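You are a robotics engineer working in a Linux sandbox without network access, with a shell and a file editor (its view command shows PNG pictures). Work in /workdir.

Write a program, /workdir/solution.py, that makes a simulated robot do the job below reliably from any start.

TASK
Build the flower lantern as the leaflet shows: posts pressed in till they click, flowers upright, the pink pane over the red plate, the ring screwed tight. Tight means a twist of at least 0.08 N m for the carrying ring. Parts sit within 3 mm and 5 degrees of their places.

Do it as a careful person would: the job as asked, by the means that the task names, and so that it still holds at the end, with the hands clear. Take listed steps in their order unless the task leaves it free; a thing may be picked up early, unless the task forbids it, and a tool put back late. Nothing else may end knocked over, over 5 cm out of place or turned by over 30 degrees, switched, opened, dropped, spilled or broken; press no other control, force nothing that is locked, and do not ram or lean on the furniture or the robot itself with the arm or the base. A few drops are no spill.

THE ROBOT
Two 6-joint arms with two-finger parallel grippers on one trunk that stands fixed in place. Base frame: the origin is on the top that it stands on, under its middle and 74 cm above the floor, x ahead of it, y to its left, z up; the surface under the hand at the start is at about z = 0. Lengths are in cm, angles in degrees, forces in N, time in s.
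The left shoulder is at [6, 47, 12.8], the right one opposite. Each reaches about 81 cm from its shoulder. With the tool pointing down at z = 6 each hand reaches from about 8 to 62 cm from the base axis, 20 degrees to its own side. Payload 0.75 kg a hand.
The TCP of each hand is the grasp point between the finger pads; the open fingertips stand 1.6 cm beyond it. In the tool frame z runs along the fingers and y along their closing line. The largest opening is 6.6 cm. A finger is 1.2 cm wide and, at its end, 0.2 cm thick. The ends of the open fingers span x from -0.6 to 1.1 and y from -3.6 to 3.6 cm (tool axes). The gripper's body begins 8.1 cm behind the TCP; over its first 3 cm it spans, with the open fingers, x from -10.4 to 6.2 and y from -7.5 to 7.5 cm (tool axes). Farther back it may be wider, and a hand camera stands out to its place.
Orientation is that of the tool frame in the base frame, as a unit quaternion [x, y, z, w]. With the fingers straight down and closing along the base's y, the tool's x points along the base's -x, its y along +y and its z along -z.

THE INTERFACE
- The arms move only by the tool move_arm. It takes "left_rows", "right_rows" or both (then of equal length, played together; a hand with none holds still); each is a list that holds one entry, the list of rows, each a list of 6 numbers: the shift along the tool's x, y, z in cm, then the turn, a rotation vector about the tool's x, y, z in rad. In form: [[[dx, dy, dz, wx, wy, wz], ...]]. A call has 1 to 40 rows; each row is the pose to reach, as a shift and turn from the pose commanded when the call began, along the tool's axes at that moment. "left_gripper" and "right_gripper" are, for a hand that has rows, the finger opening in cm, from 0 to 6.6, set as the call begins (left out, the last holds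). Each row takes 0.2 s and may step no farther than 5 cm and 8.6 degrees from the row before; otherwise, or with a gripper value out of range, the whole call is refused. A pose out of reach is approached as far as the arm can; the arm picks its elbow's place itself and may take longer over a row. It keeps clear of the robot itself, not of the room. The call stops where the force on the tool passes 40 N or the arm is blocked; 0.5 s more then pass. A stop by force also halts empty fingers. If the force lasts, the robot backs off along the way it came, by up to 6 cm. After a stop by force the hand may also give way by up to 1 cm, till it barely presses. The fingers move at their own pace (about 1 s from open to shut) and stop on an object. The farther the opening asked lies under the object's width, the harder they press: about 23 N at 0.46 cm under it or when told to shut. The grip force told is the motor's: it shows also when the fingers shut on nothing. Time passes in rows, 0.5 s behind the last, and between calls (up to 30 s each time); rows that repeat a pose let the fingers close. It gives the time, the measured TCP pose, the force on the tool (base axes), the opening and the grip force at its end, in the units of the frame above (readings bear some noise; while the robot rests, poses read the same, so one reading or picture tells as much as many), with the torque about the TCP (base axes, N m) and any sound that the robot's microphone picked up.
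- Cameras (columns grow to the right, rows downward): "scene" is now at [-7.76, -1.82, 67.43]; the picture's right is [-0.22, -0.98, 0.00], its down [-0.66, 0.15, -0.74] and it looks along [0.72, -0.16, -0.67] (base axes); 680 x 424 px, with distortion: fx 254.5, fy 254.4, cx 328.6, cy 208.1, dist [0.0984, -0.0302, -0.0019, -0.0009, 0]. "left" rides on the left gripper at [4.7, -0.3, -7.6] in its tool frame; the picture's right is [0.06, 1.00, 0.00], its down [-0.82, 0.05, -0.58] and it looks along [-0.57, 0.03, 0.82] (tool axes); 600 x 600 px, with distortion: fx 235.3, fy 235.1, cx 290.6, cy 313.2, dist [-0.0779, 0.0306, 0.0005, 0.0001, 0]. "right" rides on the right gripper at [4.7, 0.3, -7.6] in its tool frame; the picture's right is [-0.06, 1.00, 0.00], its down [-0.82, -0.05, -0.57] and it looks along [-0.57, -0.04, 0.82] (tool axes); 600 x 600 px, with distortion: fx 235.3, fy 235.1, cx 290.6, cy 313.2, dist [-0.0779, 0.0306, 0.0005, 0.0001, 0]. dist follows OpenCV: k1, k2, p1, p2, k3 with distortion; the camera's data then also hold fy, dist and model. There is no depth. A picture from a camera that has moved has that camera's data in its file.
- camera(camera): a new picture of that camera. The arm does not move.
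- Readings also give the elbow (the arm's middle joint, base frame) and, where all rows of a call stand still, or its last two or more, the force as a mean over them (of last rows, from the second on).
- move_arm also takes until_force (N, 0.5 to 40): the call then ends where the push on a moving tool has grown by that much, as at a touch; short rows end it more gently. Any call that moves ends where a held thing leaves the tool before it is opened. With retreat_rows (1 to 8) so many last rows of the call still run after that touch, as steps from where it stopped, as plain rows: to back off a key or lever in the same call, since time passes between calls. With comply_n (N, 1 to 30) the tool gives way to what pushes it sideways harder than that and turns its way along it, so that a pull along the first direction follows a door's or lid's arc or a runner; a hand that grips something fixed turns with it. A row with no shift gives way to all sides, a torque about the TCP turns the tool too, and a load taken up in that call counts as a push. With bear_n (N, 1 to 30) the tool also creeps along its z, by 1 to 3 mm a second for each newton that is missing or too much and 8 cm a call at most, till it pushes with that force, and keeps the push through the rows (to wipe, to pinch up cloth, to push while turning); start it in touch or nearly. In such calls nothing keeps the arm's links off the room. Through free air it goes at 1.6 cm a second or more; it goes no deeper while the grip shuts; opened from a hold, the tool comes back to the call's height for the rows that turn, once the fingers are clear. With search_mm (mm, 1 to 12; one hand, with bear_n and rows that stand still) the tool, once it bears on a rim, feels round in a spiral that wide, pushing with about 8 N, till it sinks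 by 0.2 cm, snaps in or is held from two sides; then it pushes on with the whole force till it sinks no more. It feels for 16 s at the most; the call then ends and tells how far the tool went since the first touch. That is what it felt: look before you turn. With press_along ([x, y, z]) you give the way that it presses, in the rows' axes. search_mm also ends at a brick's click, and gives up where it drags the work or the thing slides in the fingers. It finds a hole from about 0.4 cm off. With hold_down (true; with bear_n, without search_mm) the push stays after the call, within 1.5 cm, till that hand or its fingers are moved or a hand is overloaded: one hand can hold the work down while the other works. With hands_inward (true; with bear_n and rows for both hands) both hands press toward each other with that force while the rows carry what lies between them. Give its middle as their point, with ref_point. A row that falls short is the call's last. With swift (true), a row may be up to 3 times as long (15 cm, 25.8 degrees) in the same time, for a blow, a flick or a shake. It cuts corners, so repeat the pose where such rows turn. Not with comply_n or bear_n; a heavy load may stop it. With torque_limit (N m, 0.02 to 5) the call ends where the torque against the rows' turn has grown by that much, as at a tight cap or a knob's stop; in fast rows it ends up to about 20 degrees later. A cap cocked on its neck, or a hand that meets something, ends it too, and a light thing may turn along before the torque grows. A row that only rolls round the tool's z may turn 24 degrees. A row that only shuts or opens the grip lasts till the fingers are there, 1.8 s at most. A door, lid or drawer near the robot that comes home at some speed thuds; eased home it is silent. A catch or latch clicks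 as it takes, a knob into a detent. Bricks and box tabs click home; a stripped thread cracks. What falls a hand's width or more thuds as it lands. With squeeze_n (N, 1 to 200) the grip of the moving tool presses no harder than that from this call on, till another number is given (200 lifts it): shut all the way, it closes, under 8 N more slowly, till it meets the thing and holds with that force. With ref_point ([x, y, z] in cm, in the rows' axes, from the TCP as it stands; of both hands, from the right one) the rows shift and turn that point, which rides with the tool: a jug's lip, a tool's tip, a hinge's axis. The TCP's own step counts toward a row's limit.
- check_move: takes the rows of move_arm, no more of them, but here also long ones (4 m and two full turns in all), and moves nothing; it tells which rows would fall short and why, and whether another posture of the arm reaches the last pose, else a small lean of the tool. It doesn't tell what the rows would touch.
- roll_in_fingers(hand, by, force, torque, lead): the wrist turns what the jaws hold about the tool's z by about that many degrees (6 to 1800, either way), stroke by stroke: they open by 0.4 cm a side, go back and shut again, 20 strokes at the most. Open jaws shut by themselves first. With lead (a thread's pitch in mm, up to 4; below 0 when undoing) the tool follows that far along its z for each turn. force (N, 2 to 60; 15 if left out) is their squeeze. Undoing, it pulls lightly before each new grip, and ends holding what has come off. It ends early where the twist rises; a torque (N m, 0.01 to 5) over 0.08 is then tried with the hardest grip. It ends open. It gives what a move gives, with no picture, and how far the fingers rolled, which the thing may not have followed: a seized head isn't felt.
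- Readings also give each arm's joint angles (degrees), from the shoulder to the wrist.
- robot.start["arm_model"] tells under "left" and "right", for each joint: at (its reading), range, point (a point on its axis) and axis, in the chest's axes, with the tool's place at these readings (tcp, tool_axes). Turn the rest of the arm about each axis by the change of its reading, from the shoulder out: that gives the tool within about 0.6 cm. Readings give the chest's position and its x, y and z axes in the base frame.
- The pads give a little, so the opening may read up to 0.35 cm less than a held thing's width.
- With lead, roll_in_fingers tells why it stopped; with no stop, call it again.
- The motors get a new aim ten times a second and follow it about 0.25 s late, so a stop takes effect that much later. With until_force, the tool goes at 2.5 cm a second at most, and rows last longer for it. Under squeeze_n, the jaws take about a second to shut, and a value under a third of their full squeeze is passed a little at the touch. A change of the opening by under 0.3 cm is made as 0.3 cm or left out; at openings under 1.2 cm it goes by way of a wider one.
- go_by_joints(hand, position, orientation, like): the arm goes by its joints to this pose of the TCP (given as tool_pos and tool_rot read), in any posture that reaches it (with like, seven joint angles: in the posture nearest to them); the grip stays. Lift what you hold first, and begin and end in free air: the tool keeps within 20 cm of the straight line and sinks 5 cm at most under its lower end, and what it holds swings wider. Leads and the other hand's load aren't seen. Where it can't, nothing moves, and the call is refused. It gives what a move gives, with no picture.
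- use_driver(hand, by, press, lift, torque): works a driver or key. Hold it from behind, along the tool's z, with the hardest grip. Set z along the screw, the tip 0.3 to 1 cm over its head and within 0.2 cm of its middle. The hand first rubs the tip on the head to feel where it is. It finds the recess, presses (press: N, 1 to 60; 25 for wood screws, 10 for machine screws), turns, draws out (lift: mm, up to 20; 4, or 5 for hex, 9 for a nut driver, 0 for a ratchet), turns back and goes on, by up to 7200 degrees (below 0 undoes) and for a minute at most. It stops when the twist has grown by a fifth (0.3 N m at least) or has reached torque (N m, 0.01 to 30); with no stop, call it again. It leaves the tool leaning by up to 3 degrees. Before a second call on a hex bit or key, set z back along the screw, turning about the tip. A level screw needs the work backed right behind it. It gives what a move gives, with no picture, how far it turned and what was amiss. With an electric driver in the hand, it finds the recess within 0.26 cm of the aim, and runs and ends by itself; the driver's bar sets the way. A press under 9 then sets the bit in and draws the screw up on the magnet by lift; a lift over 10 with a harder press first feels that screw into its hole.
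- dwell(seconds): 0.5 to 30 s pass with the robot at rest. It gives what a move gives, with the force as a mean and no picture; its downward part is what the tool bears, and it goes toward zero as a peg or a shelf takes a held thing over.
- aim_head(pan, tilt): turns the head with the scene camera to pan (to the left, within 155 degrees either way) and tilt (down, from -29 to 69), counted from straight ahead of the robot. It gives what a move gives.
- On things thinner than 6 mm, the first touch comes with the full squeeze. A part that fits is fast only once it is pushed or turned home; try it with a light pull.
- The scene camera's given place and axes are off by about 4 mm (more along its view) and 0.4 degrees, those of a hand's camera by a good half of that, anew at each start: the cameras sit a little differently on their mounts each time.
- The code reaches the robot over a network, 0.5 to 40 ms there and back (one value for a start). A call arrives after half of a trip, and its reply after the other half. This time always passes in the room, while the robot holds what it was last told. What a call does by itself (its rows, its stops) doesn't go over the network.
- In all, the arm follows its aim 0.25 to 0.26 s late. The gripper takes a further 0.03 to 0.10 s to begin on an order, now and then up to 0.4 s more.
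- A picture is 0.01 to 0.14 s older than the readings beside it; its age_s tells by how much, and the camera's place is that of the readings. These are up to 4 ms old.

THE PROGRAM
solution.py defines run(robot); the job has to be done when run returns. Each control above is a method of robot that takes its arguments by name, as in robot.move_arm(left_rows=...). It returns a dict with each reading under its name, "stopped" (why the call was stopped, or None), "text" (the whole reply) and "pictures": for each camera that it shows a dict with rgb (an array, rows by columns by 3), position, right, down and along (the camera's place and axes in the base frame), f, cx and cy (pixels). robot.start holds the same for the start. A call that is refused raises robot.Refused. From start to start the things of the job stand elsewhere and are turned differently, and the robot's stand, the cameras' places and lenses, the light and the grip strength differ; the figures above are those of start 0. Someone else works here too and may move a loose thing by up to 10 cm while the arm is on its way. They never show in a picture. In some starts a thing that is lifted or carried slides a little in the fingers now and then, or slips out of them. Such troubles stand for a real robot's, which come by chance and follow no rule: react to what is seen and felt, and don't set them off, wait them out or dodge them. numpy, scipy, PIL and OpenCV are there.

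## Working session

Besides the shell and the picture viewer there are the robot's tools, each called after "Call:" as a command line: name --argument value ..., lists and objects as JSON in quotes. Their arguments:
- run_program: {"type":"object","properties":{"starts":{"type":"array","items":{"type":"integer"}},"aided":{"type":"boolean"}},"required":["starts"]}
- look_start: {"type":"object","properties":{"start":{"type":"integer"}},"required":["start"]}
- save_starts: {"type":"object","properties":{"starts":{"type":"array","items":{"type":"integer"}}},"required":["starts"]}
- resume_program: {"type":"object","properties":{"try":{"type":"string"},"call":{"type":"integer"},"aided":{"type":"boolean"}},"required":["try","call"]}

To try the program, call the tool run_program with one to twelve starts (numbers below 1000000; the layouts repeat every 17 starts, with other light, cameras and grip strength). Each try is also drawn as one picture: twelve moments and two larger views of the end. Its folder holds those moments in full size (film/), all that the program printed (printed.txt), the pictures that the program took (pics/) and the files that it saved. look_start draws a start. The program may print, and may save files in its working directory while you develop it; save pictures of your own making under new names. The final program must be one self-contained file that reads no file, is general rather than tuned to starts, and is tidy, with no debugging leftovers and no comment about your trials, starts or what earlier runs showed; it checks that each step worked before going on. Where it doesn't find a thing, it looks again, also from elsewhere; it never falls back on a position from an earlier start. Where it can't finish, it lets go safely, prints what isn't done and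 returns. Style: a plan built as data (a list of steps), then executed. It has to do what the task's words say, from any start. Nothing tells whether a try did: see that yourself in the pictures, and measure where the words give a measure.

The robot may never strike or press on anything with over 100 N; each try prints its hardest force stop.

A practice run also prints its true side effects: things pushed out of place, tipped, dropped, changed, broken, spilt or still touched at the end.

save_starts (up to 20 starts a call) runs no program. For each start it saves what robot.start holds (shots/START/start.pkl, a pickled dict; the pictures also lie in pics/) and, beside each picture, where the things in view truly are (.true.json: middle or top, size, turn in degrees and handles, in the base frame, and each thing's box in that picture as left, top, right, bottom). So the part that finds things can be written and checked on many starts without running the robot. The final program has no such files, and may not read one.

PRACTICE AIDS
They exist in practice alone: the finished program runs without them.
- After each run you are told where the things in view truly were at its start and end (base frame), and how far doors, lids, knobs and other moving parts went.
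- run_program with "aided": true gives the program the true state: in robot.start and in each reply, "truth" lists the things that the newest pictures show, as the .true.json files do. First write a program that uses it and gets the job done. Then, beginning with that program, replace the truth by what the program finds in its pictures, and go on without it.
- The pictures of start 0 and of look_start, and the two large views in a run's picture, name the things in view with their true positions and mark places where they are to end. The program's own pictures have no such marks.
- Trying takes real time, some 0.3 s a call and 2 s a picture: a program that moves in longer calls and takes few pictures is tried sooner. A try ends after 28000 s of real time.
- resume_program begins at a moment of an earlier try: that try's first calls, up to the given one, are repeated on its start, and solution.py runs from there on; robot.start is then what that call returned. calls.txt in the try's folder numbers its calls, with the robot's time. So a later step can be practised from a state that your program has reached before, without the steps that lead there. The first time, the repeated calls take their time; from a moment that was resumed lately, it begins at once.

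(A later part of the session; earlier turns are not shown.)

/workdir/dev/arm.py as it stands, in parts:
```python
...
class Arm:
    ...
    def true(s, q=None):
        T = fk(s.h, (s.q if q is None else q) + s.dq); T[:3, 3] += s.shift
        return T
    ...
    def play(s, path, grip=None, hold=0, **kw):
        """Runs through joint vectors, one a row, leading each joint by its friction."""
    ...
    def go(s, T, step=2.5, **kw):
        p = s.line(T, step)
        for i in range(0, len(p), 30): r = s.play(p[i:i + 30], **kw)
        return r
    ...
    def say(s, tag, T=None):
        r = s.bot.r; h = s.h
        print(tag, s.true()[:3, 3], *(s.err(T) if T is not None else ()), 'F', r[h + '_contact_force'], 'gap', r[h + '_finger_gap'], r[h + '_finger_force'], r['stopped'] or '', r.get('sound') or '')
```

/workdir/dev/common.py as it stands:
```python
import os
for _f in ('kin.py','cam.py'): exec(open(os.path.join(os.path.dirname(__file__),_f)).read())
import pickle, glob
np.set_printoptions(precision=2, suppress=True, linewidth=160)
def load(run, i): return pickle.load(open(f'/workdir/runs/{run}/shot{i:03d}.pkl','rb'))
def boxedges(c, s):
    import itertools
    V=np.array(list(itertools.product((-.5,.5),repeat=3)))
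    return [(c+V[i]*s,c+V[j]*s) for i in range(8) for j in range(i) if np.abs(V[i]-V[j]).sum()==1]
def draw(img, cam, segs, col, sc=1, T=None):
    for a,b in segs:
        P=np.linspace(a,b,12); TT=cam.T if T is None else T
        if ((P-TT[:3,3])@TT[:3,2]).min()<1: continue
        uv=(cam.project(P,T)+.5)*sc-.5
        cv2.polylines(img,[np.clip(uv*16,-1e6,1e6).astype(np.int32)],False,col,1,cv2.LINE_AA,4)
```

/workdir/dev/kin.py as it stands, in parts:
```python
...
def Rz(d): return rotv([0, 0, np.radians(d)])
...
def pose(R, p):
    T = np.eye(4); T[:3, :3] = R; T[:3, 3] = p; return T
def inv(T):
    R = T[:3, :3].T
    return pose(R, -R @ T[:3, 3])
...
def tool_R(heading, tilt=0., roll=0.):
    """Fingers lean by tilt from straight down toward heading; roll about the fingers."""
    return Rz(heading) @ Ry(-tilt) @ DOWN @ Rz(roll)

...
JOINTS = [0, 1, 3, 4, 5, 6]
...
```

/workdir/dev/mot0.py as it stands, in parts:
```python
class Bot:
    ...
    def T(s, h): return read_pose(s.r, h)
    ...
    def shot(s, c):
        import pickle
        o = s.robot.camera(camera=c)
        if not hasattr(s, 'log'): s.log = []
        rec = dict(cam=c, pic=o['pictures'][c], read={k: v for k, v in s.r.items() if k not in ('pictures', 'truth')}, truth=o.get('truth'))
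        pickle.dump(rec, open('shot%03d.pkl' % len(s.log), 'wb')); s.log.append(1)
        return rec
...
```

```bash
cd /workdir; cat dev/arm.py dev/mot0.py dev/fit0.py dev/mont.py
```

```text
PLAY = np.array([.10, .65, 0, .40, .15, .20, .20])   # half width of each joint's friction band, degrees
SAG = np.array([0, -.9, 0, -.6, 0, 0, 0])
class Arm:
    def __init__(s, bot, h):
        s.bot = bot; s.h = h
        s.dq = np.zeros(7); s.shift = np.zeros(3)
        s.q = ik(h, read_pose(bot.r, h)); s.wind = np.zeros(7)
    def true(s, q=None):
        T = fk(s.h, (s.q if q is None else q) + s.dq); T[:3, 3] += s.shift
        return T
    def solve(s, T):
        q = ik(s.h, pose(T[:3, :3], T[:3, 3] - s.shift))
        return None if q is None else q - s.dq
    def sync(s, sent=None):
        q = ik(s.h, read_pose(s.bot.r, s.h))
        if q is None: q = np.array(s.bot.r[s.h + '_joint angles'])
        moved = q - s.q
        s.wind = np.clip(s.wind + (0 if sent is None else sent) - moved, -PLAY, PLAY)
        if sent is not None:
            s.wind = np.where(np.abs(moved) > .3, PLAY * np.sign(moved), s.wind)
        s.q = q
    def play(s, path, grip=None, hold=0, **kw):
        """Runs through joint vectors, one a row, leading each joint by its friction."""
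        start = s.q + s.wind; base = inv(fk(s.h, start + SAG)); wind = s.wind.copy(); last = s.q; rows = []
        for q in path:
            d = q - last; last = q
            wind = np.where(np.abs(d) > .02, PLAY * np.sign(d), wind)
            D = base @ fk(s.h, q + wind + SAG)
            rows.append([float(x) for x in np.r_[D[:3, 3], logR(D[:3, :3])]])
        rows += [rows[-1]] * hold
        a = {s.h + '_rows': [rows]}
        if grip is not None: a[s.h + '_gripper'] = grip
        s.bot.r = s.bot.robot.move_arm(**a, **kw)
        s.sync(last + wind - start)
        return s.bot.r
    def line(s, T, step=2.5, turn=5.):
        A = s.true(); v = logR(A[:3, :3].T @ T[:3, :3]); d = T[:3, 3] - A[:3, 3]
        n = int(max(1, np.ceil(np.linalg.norm(d) / step), np.ceil(np.degrees(np.linalg.norm(v)) / turn)))
        return [s.solve(pose(A[:3, :3] @ rotv(v * k / n), A[:3, 3] + d * k / n)) for k in range(1, n + 1)]
    def go(s, T, step=2.5, **kw):
        p = s.line(T, step)
        for i in range(0, len(p), 30): r = s.play(p[i:i + 30], **kw)
        return r
    def swing(s, T, **kw):
        q = s.solve(T); q0 = s.q
        n = int(max(1, np.ceil(max(np.abs(q - q0).max() / 4, np.abs(q - q0).sum() / 6))))
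        p = [q0 + (q - q0) * k / n for k in range(1, n + 1)]
        for i in range(0, len(p), 25): r = s.play(p[i:i + 25], **kw)
        return r
    def err(s, T, tip=(0, 0, 0)):
        A = s.true()
        return ap(A, tip) - ap(T, tip), np.degrees(logR(A[:3, :3] @ T[:3, :3].T))
    def say(s, tag, T=None):
        r = s.bot.r; h = s.h
        print(tag, s.true()[:3, 3], *(s.err(T) if T is not None else ()), 'F', r[h + '_contact_force'], 'gap', r[h + '_finger_gap'], r[h + '_finger_force'], r['stopped'] or '', r.get('sound') or '')
class Bot:
    def __init__(s, robot):
        s.robot = robot; s.r = robot.start
    def T(s, h): return read_pose(s.r, h)
    def rows(s, D, step=4., turn=7.):
        v = logR(D[:3, :3]); p = D[:3, 3]
        n = int(max(1, np.ceil(np.linalg.norm(p) / step), np.ceil(np.degrees(np.linalg.norm(v)) / turn)))
        return [[float(x) for x in np.r_[p, v] * (k + 1) / n] for k in range(n)]
    def go(s, h, T, grip=None, step=4., hold=0, **kw):
        rows = s.rows(inv(s.T(h)) @ T, step)
        rows += [rows[-1]] * hold
        a = {h + '_rows': [rows]}
        if grip is not None: a[h + '_gripper'] = grip
        t = time.time()
        s.r = s.robot.move_arm(**a, **kw)
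        E = inv(T) @ s.T(h)
        print(h, 'go', np.round(T[:3, 3], 2), 'err', np.round(s.T(h)[:3, 3] - T[:3, 3], 2), np.round(np.degrees(logR(E[:3, :3])), 2), 'F', s.r[h + '_contact_force'], s.r[h + '_wrist_torque'], 'gap', s.r[h + '_finger_gap'], s.r['stopped'], 'clk', s.r['clock'], 'rt %.1f' % (time.time() - t), list(s.r.get('pictures', {})))
        return s.r
    def pic(s, c):
        return s.robot.camera(camera=c)['pictures'][c]
    def shot(s, c):
        import pickle
        o = s.robot.camera(camera=c)
        if not hasattr(s, 'log'): s.log = []
        rec = dict(cam=c, pic=o['pictures'][c], read={k: v for k, v in s.r.items() if k not in ('pictures', 'truth')}, truth=o.get('truth'))
        pickle.dump(rec, open('shot%03d.pkl' % len(s.log), 'wb')); s.log.append(1)
        return rec
def radial(h, p):
    d = np.array(p[:2]) - shoulder(h)[:2]
    return np.degrees(np.arctan2(d[1], d[0]))
from common import *
from scipy.optimize import least_squares
from scipy import ndimage
def seg(a,b,step=0.3,trim=0.15):
    a=np.array(a,float);b=np.array(b,float);L=np.linalg.norm(b-a);d=(b-a)/L
    n=max(2,int(round((L-2*trim)/step))+1)
    return a+np.linspace(trim,L-trim,n)[:,None]*d, np.tile(d,(n,1))
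def square(cx,cy,z,h,n,hy=None):
    hy=h if hy is None else hy
    t=np.linspace(-1,1,n)*(1-min(.35,.25/h)); P=[];D=[]
    for k in range(4):
        R=Rz(90*k); a,b=(h,hy) if k%2==0 else (hy,h)
        P.append(np.c_[np.full(n,a),t*b,np.zeros(n)]@R.T+[cx,cy,z]); D.append(np.tile(R[:,1],(n,1)))
    return np.vstack(P),np.vstack(D)
def circle(z,r,n):
    a=np.arange(n)*2*np.pi/n
    return np.c_[r*np.cos(a),r*np.sin(a),np.full(n,z)],np.c_[-np.sin(a),np.cos(a),0*a]
def cat(L): return np.vstack([l[0] for l in L]),np.vstack([l[1] for l in L])
def fingers(rgb):
    g=cv2.GaussianBlur(rgb,(0,0),1).astype(int)
    m=((g.max(2)<62)&(g.max(2)-g.min(2)<22)).astype(np.uint8)
    m=cv2.morphologyEx(m,cv2.MORPH_OPEN,np.ones((5,5),np.uint8))
    n,l,st,_=cv2.connectedComponentsWithStats(m)
    keep=st[:,4]>2500; keep[0]=False
    return cv2.dilate(keep[l].astype(np.uint8),np.ones((13,13),np.uint8))>0
def edges(cam,img,P,D,T,rad,mask=None):
    uv=cam.project(P,T); t=cam.project(P+0.01*D,T)-uv; t/=np.linalg.norm(t,axis=1)[:,None]+1e-9
    n=np.c_[t[:,1],-t[:,0]]
    s=np.arange(-rad-2,rad+2.01,.5)
    prof=0
    for k in (-1,0,1):
        xy=(uv[:,None]+s[None,:,None]*n[:,None]+k*t[:,None]).astype(np.float32)
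        prof=prof+cv2.remap(img,xy[...,0],xy[...,1],cv2.INTER_CUBIC,borderMode=cv2.BORDER_REPLICATE)/3
    g=np.linalg.norm(ndimage.gaussian_filter1d(prof,1.6,axis=1,order=1),axis=2)
    sc=g*np.exp(-.5*(s/(rad*.9))**2); sc[:,:4]=0; sc[:,-4:]=0
    pk=(g>=np.roll(g,1,1))&(g>=np.roll(g,-1,1)); sc=sc*pk
    j=np.clip(sc.argmax(1),1,len(s)-2); i=np.arange(len(P))
    a,b,c=g[i,j-1],g[i,j],g[i,j+1]
    off=s[j]+.5*np.clip(.5*(a-c)/(a-2*b+c-1e-9),-1,1)
    ok=(sc[i,j]>1.5)&(uv>4).all(1)&(uv[:,0]<cam.w-5)&(uv[:,1]<cam.h-5)&(((P-T[:3,3])@T[:3,2])>2)
    if mask is not None:
        q=np.clip(uv.round().astype(int),0,[cam.w-1,cam.h-1]); ok&=~mask[q[:,1],q[:,0]]
    return uv+off[:,None]*n,n,ok,b
def nudge(T,x): return pose(rotv(x[3:6])@T[:3,:3],T[:3,3]+x[:3])
def fitcam(cam,P,D,T=None,rads=(14,10,6,4,3,2,2),prior=(1.,.05)):
    img=cam.rgb.astype(np.float32); mask=fingers(cam.rgb); T0=cam.T; x=np.zeros(6)
    if T is not None: x=np.r_[T[:3,3]-T0[:3,3],logR(T[:3,:3]@T0[:3,:3].T)]
    for rad in rads:
        m,n,ok,_=edges(cam,img,P,D,nudge(T0,x),rad,mask)
        f=lambda x:np.r_[((cam.project(P[ok],nudge(T0,x))-m[ok])*n[ok]).sum(1),x[:3]/prior[0]*rad/2,x[3:]/prior[1]*rad/2]
        o=least_squares(f,x,loss='cauchy',f_scale=max(.3,rad/5)); x=o.x
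    r=o.fun[:-6]
    return nudge(T0,x),x,r,ok,m,n
def basemodel(w=6.8,a=4.6,h=.62,r=2.0):
    return cat([square(0,0,2.4,w,30)]+[square(a*i,a*j,2.4,h,4) for i in (-1,1) for j in (-1,1)]+[circle(2.4,r,30)])
import sys, cv2, numpy as np
# usage: mont.py out cols scale file[:x0,y0,x1,y1] ...
out, cols, sc = sys.argv[1], int(sys.argv[2]), float(sys.argv[3])
ims = []
for a in sys.argv[4:]:
    f, *c = a.split(':'); im = cv2.imread(f)
    if c:
        x0, y0, x1, y1 = map(int, c[0].split(',')); im = im[y0:y1, x0:x1]
    im = cv2.resize(im, None, fx=sc, fy=sc, interpolation=cv2.INTER_CUBIC if sc > 1 else cv2.INTER_AREA)
    cv2.putText(im, f.split('/')[-1][:-4], (3, 12), 0, 0.4, (0, 255, 255), 1)
    ims.append(im)
H = max(i.shape[0] for i in ims); W = max(i.shape[1] for i in ims)
ims = [cv2.copyMakeBorder(i, 0, H - i.shape[0], 0, W - i.shape[1], 0) for i in ims]
while len(ims) % cols: ims.append(ims[0] * 0)
cv2.imwrite(out, np.vstack([np.hstack(ims[j:j + cols]) for j in range(0, len(ims), cols)]))
```

View /workdir/start0/pics/000_scene.png

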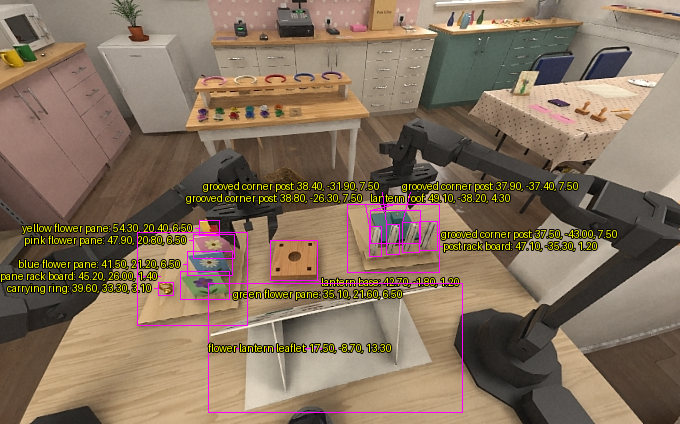

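```bash
cd /workdir; cat dev/e5.py dev/e6.py; ls runs/004_start0/pics runs/007_start0/pics runs/008_start0/pics | head -80; cat shots/0/pics/000_scene.true.json | head -c 3000
```

```text
def run(robot):
    np.set_printoptions(precision=2, suppress=True, linewidth=160)
    b = Bot(robot); L = Arm(b, 'left'); R = Arm(b, 'right')
    R.dq[JOINTS] = [0.2, 0.24, 0.22, -1.48, -0.44, -0.02]; R.shift[:] = [-0.17, 0.25, 0.16]
    L.dq[JOINTS] = [-0.85, 0.04, -0.41, 2.84, 2.27, 2.68]; L.shift[:] = [0.71, 0.39, -0.14]
    def fine(A, T, n=3, **kw):
        A.go(T, **kw); A.say('go', T)
        for i in range(n):
            A.go(T); A.say('  fix', T)
    L.swing(pose(tool_R(-70, 30), (38, 10, 24)))
    G = tool_R(-4, 15); P = np.array([38.8, -26.3, 12.3])
    fine(R, pose(G, P + [0, 0, 6]), right_gripper=4); b.shot('right')
    fine(R, pose(G, P), step=1); b.shot('right')
    R.play([R.q], grip=0, hold=5); R.say('shut'); b.shot('right')
    R.go(pose(G, P + [0, 0, 5]), step=.5); R.say('up'); b.shot('right')
    R.go(pose(G, (37, -20, 22)))
    L.go(pose(tool_R(-90, 35), (37, 0, 16))); b.shot('left')
    R.go(pose(G, (37, -11, 24))); b.shot('left'); b.shot('right')
    R.go(pose(tool_R(60, 50), (37, -9, 24))); b.shot('left')
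    R.go(pose(tool_R(90, 70), (37, -13, 20))); b.shot('left')
    b.shot('scene')
    print(b.r['text'])
def run(robot):
    np.set_printoptions(precision=2, suppress=True, linewidth=160)
    b = Bot(robot); L = Arm(b, 'left'); R = Arm(b, 'right')
    R.dq[JOINTS] = [0.2, 0.24, 0.22, -1.48, -0.44, -0.02]; R.shift[:] = [-0.17, 0.25, 0.16]
    L.dq[JOINTS] = [-0.85, 0.04, -0.41, 2.84, 2.27, 2.68]; L.shift[:] = [0.71, 0.39, -0.14]
    def fine(A, T, n=1, **kw):
        A.go(T, **kw)
        for i in range(n): A.go(T)
        A.say('fine', T)
    L.swing(pose(tool_R(-80, 45), (39, 8, 14.5)) @ pose(np.eye(3), (0, 0, -6)))
    G = tool_R(-5, 0); P = np.array([49.1, -38.2, 6.9])
    fine(R, pose(G, P + [0, 0, 12]))
    fine(R, pose(G, P + [0, 0, 4])); b.shot('right')
    fine(R, pose(G, P), step=1); b.shot('right')
    R.play([R.q], grip=0, hold=5); R.say('shut'); b.shot('right')
    R.go(pose(G, P + [0, 0, 16]), step=1); R.say('up'); b.shot('right')
    L.go(pose(tool_R(-90, 45), (40, 3, 14.5)))
    R.go(pose(tool_R(0, 0), (40, -12, 22))); b.shot('left'); b.shot('right')
    R.go(pose(tool_R(90, 0), (40, -14, 24))); b.shot('left')
    R.go(pose(tool_R(90, 50), (40, -13, 22))); b.shot('left')
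    R.go(pose(tool_R(90, 80), (40, -12, 20))); b.shot('left')
    R.go(pose(tool_R(0, 0), (42, -20, 24)))
    R.go(pose(G, P + [0, 0, 16])); fine(R, pose(G, P + [0, 0, .1]), step=1); R.play([R.q], grip=6.6, hold=5)
    R.go(pose(G, P + [0, 0, 16]))
    R.go(pose(tool_R(0, 0), (40, -12, 14.5)) @ pose(np.eye(3), (0, 0, -5))); R.go(pose(tool_R(0, 0), (40, -10, 12))); b.shot('left')
    R.go(pose(tool_R(90, 0), (40, -10, 14)), grip=1); b.shot('left')
    R.go(pose(tool_R(80, 40), (39, -14, 20)), grip=6.6)
    L.go(pose(tool_R(-60, 10), (39.6, 25, 24)))
    G = tool_R(-4, 0); P = np.array([39.6, 33.3, 4.0])
    G = tool_R(-94, 0)
    L.go(pose(G, (39.6, 34.3, 20)), grip=2.5)
    fine(L, pose(G, P + [0, 0, 5]));  b.shot('left')
    fine(L, pose(G, P + [0, 0, .8]), step=1); b.shot('left')
    L.play([L.q], grip=0, hold=5); L.say('shut'); b.shot('left')
    L.go(pose(G, P + [0, 0, 20]))
    L.go(pose(tool_R(-90, 20), (39, 0, 22))); R.go(pose(tool_R(90, 45), (39, -5, 16))); b.shot('right')
    R.go(pose(tool_R(90, 45), (39, -9, 16)))
    L.go(pose(tool_R(-90, 80), (39, 0, 20)));  R.go(pose(tool_R(90, 45), (39, -4.5, 16))); b.shot('right')
runs/004_start0/pics:
000_left.json
000_left.png
000_right.json
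000_right.png
000_scene.json
000_scene.png
002_left.json
002_left.png
004_left.json
004_left.png
006_left.json
006_left.png
009_left.json
009_left.png
011_left.json
011_left.png
013_left.json
013_left.png
016_left.json
016_left.png
018_left.json
018_left.png
020_left.json
020_left.png
022_right.json
022_right.png
025_right.json
025_right.png
027_right.json
027_right.png
029_right.json
029_right.png
031_right.json
031_right.png
034_right.json
034_right.png
036_right.json
036_right.png
038_right.json
038_right.png
039_scene.json
039_scene.png

runs/007_start0/pics:
000_left.json
000_left.png
000_right.json
000_right.png
000_scene.json
000_scene.png
009_right.json
009_right.png
014_right.json
014_right.png
017_right.json
017_right.png
019_right.json
019_right.png
023_left.json
023_left.png
025_left.json
025_left.png
026_right.json
026_right.png
029_left.json
029_left.png
031_left.json
031_left.png
032_scene.json
032_scene.png

runs/008_start0/pics:
000_left.json
000_left.png
000_right.json
000_right.png
000_scene.json
000_scene.png
011_right.json
{"time_s": 0.0, "things": [{"name": "lantern base", "centre": [42.7, -1.8, 1.2], "size": [13.6, 13.8, 2.4], "yaw": 169.0, "tilt": 0, "foot_top_z": [0.0, 2.4], "box": [270, 240, 317, 280]}, {"name": "blue flower pane", "centre": [41.5, 21.2, 6.5], "size": [8.4, 0.4, 11.2], "yaw": 86.0, "tilt": 2, "foot_top_z": [0.9, 12.1], "box": [187, 251, 232, 275]}, {"name": "yellow flower pane", "centre": [54.3, 20.4, 6.5], "size": [8.4, 0.4, 11.2], "yaw": 86.0, "tilt": 2, "foot_top_z": [0.9, 12.1], "box": [199, 220, 219, 235]}, {"name": "green flower pane", "centre": [35.1, 21.6, 6.5], "size": [8.4, 0.4, 11.2], "yaw": 86.0, "tilt": 2, "foot_top_z": [0.9, 12.1], "box": [180, 271, 229, 299]}, {"name": "pink flower pane", "centre": [47.9, 20.8, 6.5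], "size": [8.4, 0.4, 11.2], "yaw": 86.0, "tilt": 2, "foot_top_z": [0.9, 12.1], "box": [193, 234, 234, 258]}, {"name": "lantern roof", "centre": [49.1, -38.2, 4.3], "size": [13.6, 13.6, 6.7], "yaw": 85.0, "tilt": 0, "foot_top_z": [0.9, 7.6], "box": [370, 210, 420, 243]}, {"name": "grooved corner post", "centre": [37.5, -43.0, 7.5], "size": [1.8, 1.8, 12.7], "yaw": 86.0, "tilt": 0, "foot_top_z": [1.1, 13.8], "box": [419, 221, 437, 250]}, {"name": "grooved corner post", "centre": [37.9, -37.4, 7.5], "size": [1.8, 1.8, 12.7], "yaw": 86.0, "tilt": 0, "foot_top_z": [1.1, 13.8], "box": [402, 222, 419, 252]}, {"name": "grooved corner post", "centre": [38.4, -31.9, 7.5], "size": [1.8, 1.8, 12.7], "yaw": 86.0, "tilt": 0, "foot_top_z": [1.1, 13.8], "box": [386, 224, 399, 254]}, {"name": "grooved corner post", "centre": [38.8, -26.3, 7.5], "size": [1.8, 1.8, 12.7], "yaw": 86.0, "tilt": 0, "foot_top_z": [1.1, 13.8], "box": [369, 226, 381, 256]}, {"name": "carrying ring", "centre": [39.6, 33.3, 3.1], "size": [3.6, 1.8, 4.3], "yaw": 86.0, "tilt": 0, "foot_top_z": [0.9, 5.2], "box": [158, 282, 173, 295]}, {"name": "post rack board", "centre": [47.1, -35.3, 1.2], "size": [24.0, 28.0, 2.3], "yaw": 86.0, "tilt": 0, "foot_top_z": [0.0, 2.3], "box": [347, 204, 439, 272]}, {"name": "flower lantern leaflet", "centre": [17.5, -8.7, 13.3], "size": [42.0, 19.3, 26.5], "yaw": 90.0, "tilt": 0, "foot_top_z": [0.0, 26.5], "box": [208, 283, 462, 412]}, {"name": "pane rack board", "centre": [45.2, 26.0, 1.4], "size": [24.0, 28.0, 2.7], "yaw": 86.0, "tilt": 0, "foot_top_z": [0.0, 2.7], "box": [137, 232, 247, 325]}]}
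```

```bash
cd /workdir; python dev/mont.py v/a.png 6 0.5 $(ls runs/004_start0/pics/*.png | sed -n 4,21p)
```

```text
(no output)
```

View /workdir/v/a.png

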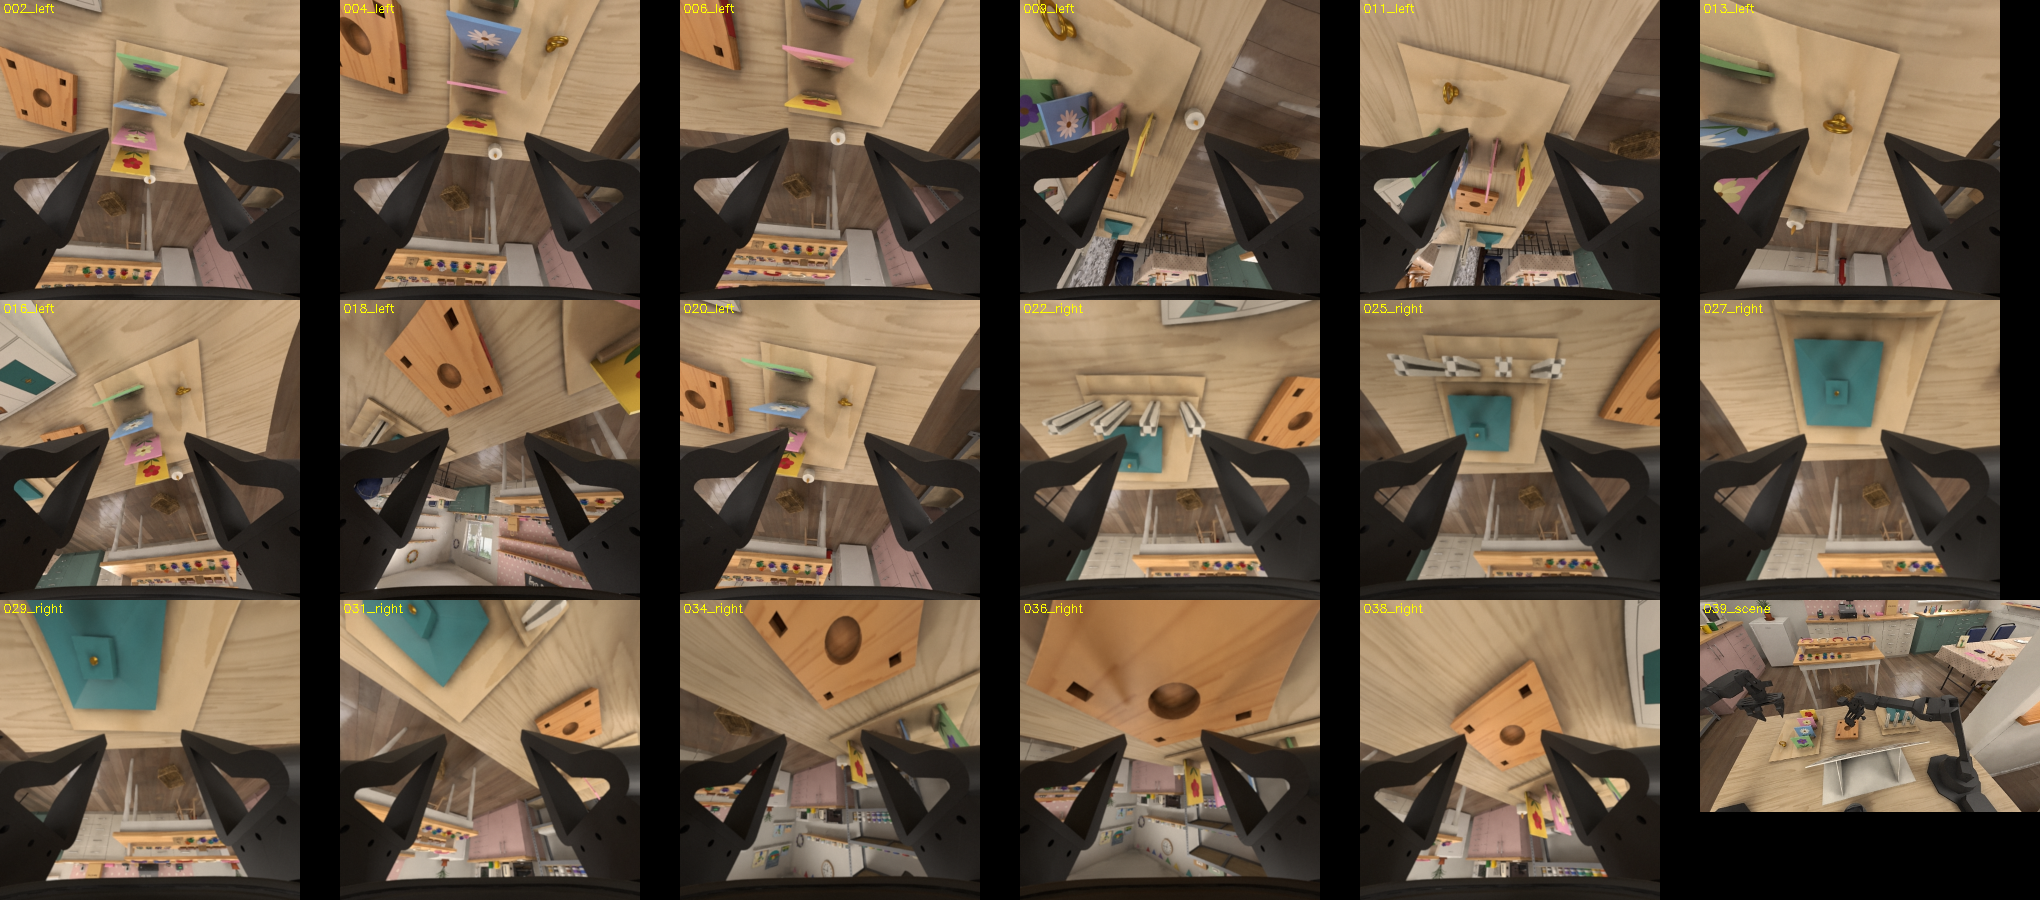

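```bash
cd /workdir/dev; cat > x0.py <<'EOF'
def setup(robot):
    np.set_printoptions(precision=2, suppress=True, linewidth=160)
    b = Bot(robot); L = Arm(b, 'left'); R = Arm(b, 'right')
    R.dq[JOINTS] = [0.2, 0.24, 0.22, -1.48, -0.44, -0.02]; R.shift[:] = [-0.17, 0.25, 0.16]
    L.dq[JOINTS] = [-0.85, 0.04, -0.41, 2.84, 2.27, 2.68]; L.shift[:] = [0.71, 0.39, -0.14]
    return b, L, R
def fine(A, T, n=1, **kw):
    A.go(T, **kw)
    for i in range(n): A.go(T)
    A.say('fine', T)
def truth(b, name, cam='scene', show=True):
    t = [x for x in b.shot(cam)['truth'] if name in x['name']]
    if show:
        for x in t: print('   truth', x['name'], x['centre'], x['yaw'], x['tilt'], x['foot_top_z'], x['size'])
    return t
def up(T, d): return pose(T[:3, :3], T[:3, 3] + [0, 0, d])
EOF
cat > e7.py <<'EOF'
def run(robot):
    b, L, R = setup(robot)
    L.go(pose(tool_R(-60, 20), (44, 28, 26)))
    B = pose(Rz(-11 + 90), (42.7, -1.8, 0))
    G = pose(tool_R(0, 20), (0, -4.4, 3.2))
    R.go(up(B @ G, 18)); fine(R, up(B @ G, 4)); b.shot('right')
    fine(R, B @ G, step=1); b.shot('right')
    R.play([R.q], grip=0, hold=5); R.say('shut'); truth(b, 'base', 'right')
    G = inv(B) @ R.true()
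    R.go(up(B @ G, .5)); R.say('lift'); truth(b, 'base', 'right')
    B = pose(Rz(0), (40.5, -11.5, 0))
    R.go(up(B @ G, .5), step=1); R.say('moved'); truth(b, 'base', 'right')
    fine(R, B @ G); truth(b, 'base', 'right')
    R.play([R.q], grip=6.6, hold=4); R.say('open')
    R.go(up(B @ G, 12)); truth(b, 'base', 'right')
    R.go(pose(tool_R(60, 30), (34, -26, 22)))
    V = np.array([63.4, 25.9, 2.2])
    G = pose(tool_R(-65, 35), V)
    L.go(up(G, 20)); fine(L, up(G, 5)); truth(b, 'votive', 'left')
    fine(L, G, step=1); truth(b, 'votive', 'left')
    L.play([L.q], grip=0, hold=5); L.say('shut'); truth(b, 'votive', 'left')
    L.go(up(G, 22)); truth(b, 'votive', 'left')
    G = pose(tool_R(-60, 35), (40.5, -11.5, 2.2))
    L.go(pose(tool_R(-60, 35), (43, -4, 22)))
    fine(L, up(G, 4)); truth(b, 'votive', 'left'); truth(b, 'base')
    L.go(up(G, 0.5), step=.3, until_force=5); L.say('down'); print(b.r['text']); truth(b, 'votive', 'left')
    L.play([L.q], grip=6.6, hold=4); L.go(up(G, 12)); truth(b, 'votive', 'left'); truth(b, 'base')
    L.go(pose(tool_R(-80, 45), (40, 4, 22)))
EOF
cat kin.py cam.py mot0.py arm.py x0.py e7.py > ../solution.py
```

```text
(no output)
```

Call:
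run_program --starts '[0]' --aided true

```text
start 0: the program crashed; ended at 3 s after 1 calls; force stops 0; side effects: none; picture: runs/009_start0/film.png
truly, at the start (base frame, cm): lantern base middle [42.7, -1.8, 1.2], turned 169.0 degrees; blue flower pane middle [41.5, 21.2, 6.5], turned 86.0 degrees; yellow flower pane middle [54.3, 20.4, 6.5], turned 86.0 degrees; green flower pane middle [35.1, 21.6, 6.5], turned 86.0 degrees; pink flower pane middle [47.9, 20.8, 6.5], turned 86.0 degrees; lantern roof middle [49.1, -38.2, 4.3], turned 85.0 degrees; grooved corner post middle [37.5, -43.0, 7.5], turned 86.0 degrees; grooved corner post middle [37.9, -37.4, 7.5], turned 86.0 degrees; grooved corner post middle [38.4, -31.9, 7.5], turned 86.0 degrees; grooved corner post middle [38.8, -26.3, 7.5], turned 86.0 degrees; carrying ring middle [39.6, 33.3, 3.1], turned 86.0 degrees; post rack board middle [47.1, -35.3, 1.2], turned 86.0 degrees; flower lantern leaflet middle [17.5, -8.7, 13.3], turned 90.0 degrees; pane rack board middle [45.2, 26.0, 1.4], turned 86.0 degrees
truly, at the end (base frame, cm): lantern base middle [42.7, -1.8, 1.2], turned 169.0 degrees; blue flower pane middle [41.5, 21.2, 6.5], turned 86.0 degrees; yellow flower pane middle [54.3, 20.4, 6.5], turned 86.0 degrees; green flower pane middle [35.1, 21.6, 6.5], turned 86.0 degrees; pink flower pane middle [47.9, 20.8, 6.5], turned 86.0 degrees; lantern roof middle [49.1, -38.2, 4.3], turned 85.0 degrees; grooved corner post middle [37.5, -43.0, 7.5], turned 86.0 degrees; grooved corner post middle [37.9, -37.4, 7.5], turned 86.0 degrees; grooved corner post middle [38.4, -31.9, 7.5], turned 86.0 degrees; grooved corner post middle [38.8, -26.3, 7.5], turned 86.0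 degrees; carrying ring middle [39.6, 33.3, 3.1], turned 86.0 degrees; pane rack board middle [45.2, 26.0, 1.4], turned 86.0 degrees; post rack board middle [47.1, -35.3, 1.2], turned 86.0 degrees; flower lantern leaflet middle [17.5, -8.7, 13.3], turned 90.0 degrees
Traceback (most recent call last):
  File "solution.py", line 198, in run
    R.go(up(B @ G, 18)); fine(R, up(B @ G, 4)); b.shot('right')
    ~~~~^^^^^^^^^^^^^^^
  File "solution.py", line 163, in go
    for i in range(0, len(p), 30): r = s.play(p[i:i + 30], **kw)
                                       ~~~~~~^^^^^^^^^^^^^^^^^^^
  File "solution.py", line 147, in play
    d = q - last; last = q
        ~~^~~~~~
TypeError: unsupported operand type(s) for -: 'NoneType' and 'float'
```

```bash
cd /workdir/dev; sed -i 's/G = pose(tool_R(0, 20), (0, -4.4, 3.2))/G = pose(tool_R(0, 28), (0, -4.4, 3.2))/; s/R.go(up(B @ G, 18))/R.go(up(B @ G, 16))/' e7.py; cat kin.py cam.py mot0.py arm.py x0.py e7.py > ../solution.py
```

```text
(no output)
```

Call:
run_program --starts '[0]' --aided true

```text
start 0: the program ran to its end; ended at 53 s after 44 calls; force stops 0; side effects: none; picture: runs/010_start0/film.png
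truly, at the start (base frame, cm): lantern base middle [42.7, -1.8, 1.2], turned 169.0 degrees; blue flower pane middle [41.5, 21.2, 6.5], turned 86.0 degrees; yellow flower pane middle [54.3, 20.4, 6.5], turned 86.0 degrees; green flower pane middle [35.1, 21.6, 6.5], turned 86.0 degrees; pink flower pane middle [47.9, 20.8, 6.5], turned 86.0 degrees; lantern roof middle [49.1, -38.2, 4.3], turned 85.0 degrees; grooved corner post middle [37.5, -43.0, 7.5], turned 86.0 degrees; grooved corner post middle [37.9, -37.4, 7.5], turned 86.0 degrees; grooved corner post middle [38.4, -31.9, 7.5], turned 86.0 degrees; grooved corner post middle [38.8, -26.3, 7.5], turned 86.0 degrees; carrying ring middle [39.6, 33.3, 3.1], turned 86.0 degrees; post rack board middle [47.1, -35.3, 1.2], turned 86.0 degrees; flower lantern leaflet middle [17.5, -8.7, 13.3], turned 90.0 degrees; pane rack board middle [45.2, 26.0, 1.4], turned 86.0 degrees
truly, at the end (base frame, cm): lantern base middle [40.6, -11.5, 1.2], turned 90.0 degrees; flameless votive light middle [40.6, -11.6, 3.5], turned 105.0 degrees; blue flower pane middle [41.5, 21.2, 6.5], turned 86.0 degrees; yellow flower pane middle [54.3, 20.4, 6.5], turned 86.0 degrees; green flower pane middle [35.1, 21.6, 6.5], turned 86.0 degrees; pink flower pane middle [47.9, 20.8, 6.5], turned 86.0 degrees; lantern roof middle [49.1, -38.2, 4.3], turned 85.0 degrees; grooved corner post middle [37.5, -43.0, 7.5], turned 86.0 degrees; grooved corner post middle [37.9, -37.4, 7.5], turned 86.0 degrees; grooved corner post middle [38.4, -31.9, 7.5], turned 86.0 degrees; grooved corner post middle [38.8, -26.3, 7.5], turned 86.0 degrees; carrying ring middle [39.6, 33.3, 3.1], turned 86.0 degrees; post rack board middle [47.1,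 -35.3, 1.2], turned 86.0 degrees; flower lantern leaflet middle [17.5, -8.7, 13.3], turned 90.0 degrees; pane rack board middle [45.2, 26.0, 1.4], turned 86.0 degrees
5, 1.3] 90.0 0 [0.0, 2.5] [13.6, 13.8, 2.4]
open [ 40.62 -15.77   3.43] F [-0.7, 1.6, -0.5] gap 6.59 0.0  
   truth lantern base [40.6, -11.5, 1.2] 90.0 0 [0.0, 2.4] [13.6, 13.8, 2.4]
fine [63.5  25.94  7.02] [ 0.1   0.04 -0.18] [0.27 0.1  0.32] F [12.0, -3.6, -3.1] gap 6.59 0.1  
   truth flameless votive light [63.4, 25.9, 2.5] 104.0 0 [0.0, 5.0] [3.8, 3.8, 5.0]
fine [63.36 25.87  2.18] [-0.04 -0.03 -0.02] [-0.06 -0.19  0.04] F [4.1, -0.3, 4.0] gap 6.59 0.0  
   truth flameless votive light [63.4, 25.9, 2.5] 104.0 0 [0.0, 5.0] [3.8, 3.8, 5.0]
shut [63.25 25.8   2.08] F [0.9, 0.5, 3.5] gap 3.63 22.6  
   truth flameless votive light [63.0, 25.8, 2.5] 103.0 0 [0.0, 5.0] [3.8, 3.8, 5.0]
   truth flameless votive light [63.1, 25.9, 23.9] 103.0 1 [21.4, 26.5] [3.8, 3.8, 5.0]
fine [ 40.45 -11.53   5.49] [-0.05 -0.03 -0.71] [ 0.45 -0.04 -0.26] F [14.6, -26.1, -1.7] gap 3.63 23.2  
   truth flameless votive light [40.3, -11.5, 5.9] 108.0 1 [3.4, 8.5] [3.8, 3.8, 5.0]
   truth lantern base [40.6, -11.5, 1.2] 90.0 0 [0.0, 2.4] [13.6, 13.8, 2.4]
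down [ 40.51 -11.35   4.48] F [-4.9, 9.5, -3.3] gap 3.63 23.1 stopped in row 7 (left hand): the force on the tool changed by as much as was asked; the commanded pose now lies on the row's line, as far along as the tool got 
clock: 47.8
left_tool_pos: [39.74, -12.34, 4.85]
left_tool_rot: [0.508, 0.802, -0.136, 0.283]
left_contact_force: [-4.9, 9.5, -3.3]
left_wrist_torque: [-0.26, -0.07, 0.05]
left_finger_gap: 3.63
left_finger_force: 23.1
left_joint angles: [60.9, 50.9, 0.0, 51.1, -2.6, 41.5, -2.6]
left_elbow: [19.2, 23.41, 27.11]
right_tool_pos: [33.78, -26.23, 22.51]
right_tool_rot: [-0.481, 0.835, 0.14, 0.229]
right_contact_force: [2.6, 2.8, 2.4]
right_wrist_torque: [-0.22, 0.14, 0.06]
right_finger_gap: 6.59
right_finger_force: 0.0
right_joint angles: [27.2, -19.0, 0.0, 115.7, 19.9, 58.4, -39.5]
right_elbow: [2.31, -48.9, 43.1]
left joints allow a turn about the tool's z of: [170.0, -170.0]
chest position: [-0.01, -0.01, 12.81]
chest axes: [[1.0, 0.0, 0.0], [0.0, 1.0, 0.0], [0.0, 0.0, 1.0]]
head pan, tilt: [-12.5, 42.2]
stopped in row 7 (left hand): the force on the tool changed by as much as was asked; the commanded pose now lies on the row's line, as far along as the tool got
   truth flameless votive light [40.4, -11.3, 4.9] 108.0 1 [2.4, 7.4] [3.8, 3.8, 5.0]
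   truth flameless votive light [40.6, -11.6, 3.5] 105.0 0 [1.0, 6.0] [3.8, 3.8, 5.0]
   truth lantern base [40.6, -11.5, 1.2] 90.0 0 [0.0, 2.4] [13.6, 13.8, 2.4]
```

```bash
cd /workdir; head -14 runs/010_start0/printed.txt; cat runs/010_start0/calls.txt | tail -12 | cut -c1-150; python dev/mont.py v/a.png 4 0.75 $(ls runs/010_start0/pics/*_right.png runs/010_start0/pics/*_left.png | grep -v 000_ | sed -n '2p;3p;8p;9p;10p;11p;12p;13p' | sed 's/$/:0,0,600,420/')
```

```text
fine [46.89 -2.57  7.07] [-0.13  0.07 -0.13] [-0.15  0.19  0.11] F [10.8, 10.0, -0.4] gap 6.59 0.2  
fine [47.07 -2.64  3.3 ] [ 0.05 -0.01  0.1 ] [-0.12  0.11 -0.04] F [7.6, 7.3, -3.8] gap 6.59 0.1  
shut [47.09 -2.56  3.36] F [7.5, 7.3, -0.1] gap 4.77 23.3  
   truth lantern base [42.8, -1.8, 1.2] 169.0 0 [0.0, 2.4] [13.6, 13.8, 2.4]
lift [46.94 -2.7   3.34] F [2.3, 2.9, -3.5] gap 4.77 23.1  
   truth lantern base [42.6, -2.0, 1.2] 170.0 0 [0.0, 2.4] [13.6, 13.8, 2.4]
moved [ 40.4  -16.01   3.84] F [9.8, 10.2, -9.3] gap 4.77 23.1  
   truth lantern base [40.4, -11.7, 1.6] 90.0 0 [0.4, 2.9] [13.6, 13.8, 2.4]
fine [ 40.62 -15.76   3.45] [0.03 0.19 0.09] [-0.11  0.09  0.26] F [-7.4, -8.9, 0.9] gap 4.77 22.8  
   truth lantern base [40.6, -11.5, 1.3] 90.0 0 [0.0, 2.5] [13.6, 13.8, 2.4]
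open [ 40.62 -15.77   3.43] F [-0.7, 1.6, -0.5] gap 6.59 0.0  
   truth lantern base [40.6, -11.5, 1.2] 90.0 0 [0.0, 2.4] [13.6, 13.8, 2.4]
fine [63.5  25.94  7.02] [ 0.1   0.04 -0.18] [0.27 0.1  0.32] F [12.0, -3.6, -3.1] gap 6.59 0.1  
   truth flameless votive light [63.4, 25.9, 2.5] 104.0 0 [0.0, 5.0] [3.8, 3.8, 5.0]
33 42.7 s move_arm
34 44.6 s move_arm
35 45.4 s move_arm
36 45.4 s camera
37 45.4 s camera
38 47.8 s move_arm
39 47.9 s camera
40 49.8 s move_arm
41 51.2 s move_arm
42 51.2 s camera
43 51.3 s camera
44 53.2 s move_arm
```

View /workdir/v/a.png

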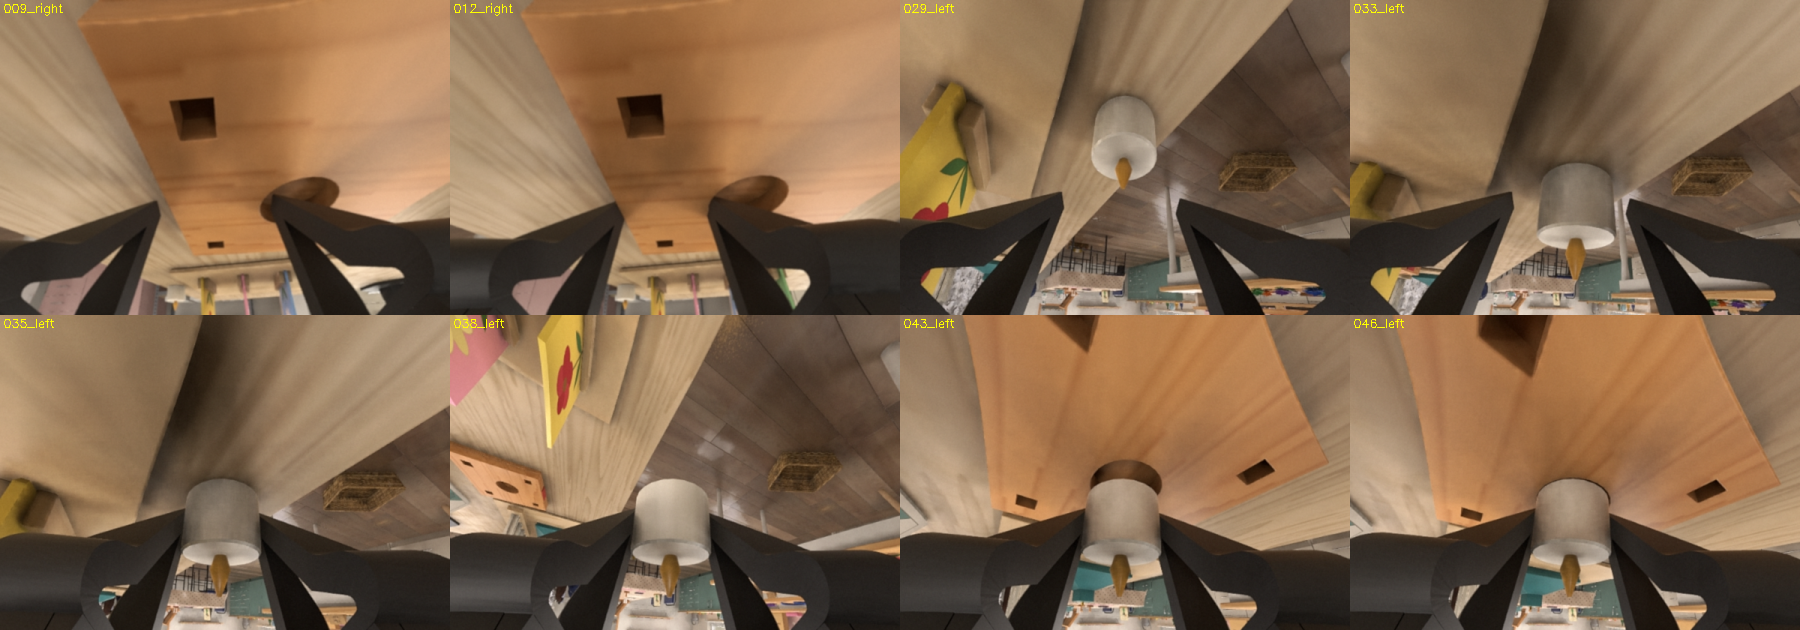

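```bash
cd /workdir/dev; cat > e8.py <<'EOF'
def run(robot):
    b, L, R = setup(robot)
    L.go(pose(tool_R(-90, 45), (40.5, 7, 12)))
    B = np.array([40.6, -11.5, 0])
    posts = [(38.8, -26.3), (38.4, -31.9), (37.9, -37.4), (37.5, -43.0)]
    socks = [(4.7, -4.7), (-4.7, -4.7), (4.7, 4.7), (-4.7, 4.7)]
    offs = [(0, 0), (.2, 0), (0, .25), (.08, .08)]
    def held(b):
        t = truth(b, 'post', show=False); p = R.true()[:3, 3]
        t = min(t, key=lambda x: np.linalg.norm(np.array(x['centre'])[:2] - p[:2]))
        print('    post', t['centre'], t['yaw'], t['tilt'], t['foot_top_z']); return t
    for k in range(4):
        print('--- post', k)
        G = pose(tool_R(-4, 15), (*posts[k], 12.5))
        R.go(up(G, 12), grip=3.5); fine(R, up(G, 3.5)); fine(R, G, step=1)
        R.play([R.q], grip=0, hold=4); R.say('shut')
        R.go(up(G, 4), step=1); R.go(up(G, 13 if k else 6))
        G = pose(tool_R(0, 15), B + (*socks[k], 12.6))
        R.go(up(G, 13 if k else 6)); fine(R, up(G, 2.2), step=1.5); t = held(b)
        d = np.array(t['centre']) - R.true()[:3, 3]
        G[:2, 3] = B[:2] + socks[k] - d[:2] + offs[k]
        fine(R, up(G, 1.7)); held(b); b.shot('left'); b.shot('right')
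        down = [float(x) for x in R.true()[:3, :3].T @ [0, 0, -1]]
        if k in (0, 3):
            for z in (1.0, .4, 0, -.4, -.8):
                R.go(up(G, z), step=.3); R.say('z %.1f' % z); print(b.r['text'].split('head pan')[1][20:]); held(b)
        else:
            R.play([R.q], bear_n=15 + 5 * k, search_mm=4, press_along=down); R.say('search'); print(b.r['text'].split('head pan')[1][20:]); held(b)
        print(list(b.r))
        truth(b, 'base')
        R.play([R.q], grip=3.5, hold=3); R.say('open'); held(b)
        R.go(up(R.true(), 6)); held(b)
EOF
cat kin.py cam.py mot0.py arm.py x0.py e8.py > ../solution.py
```

```text
(no output)
```

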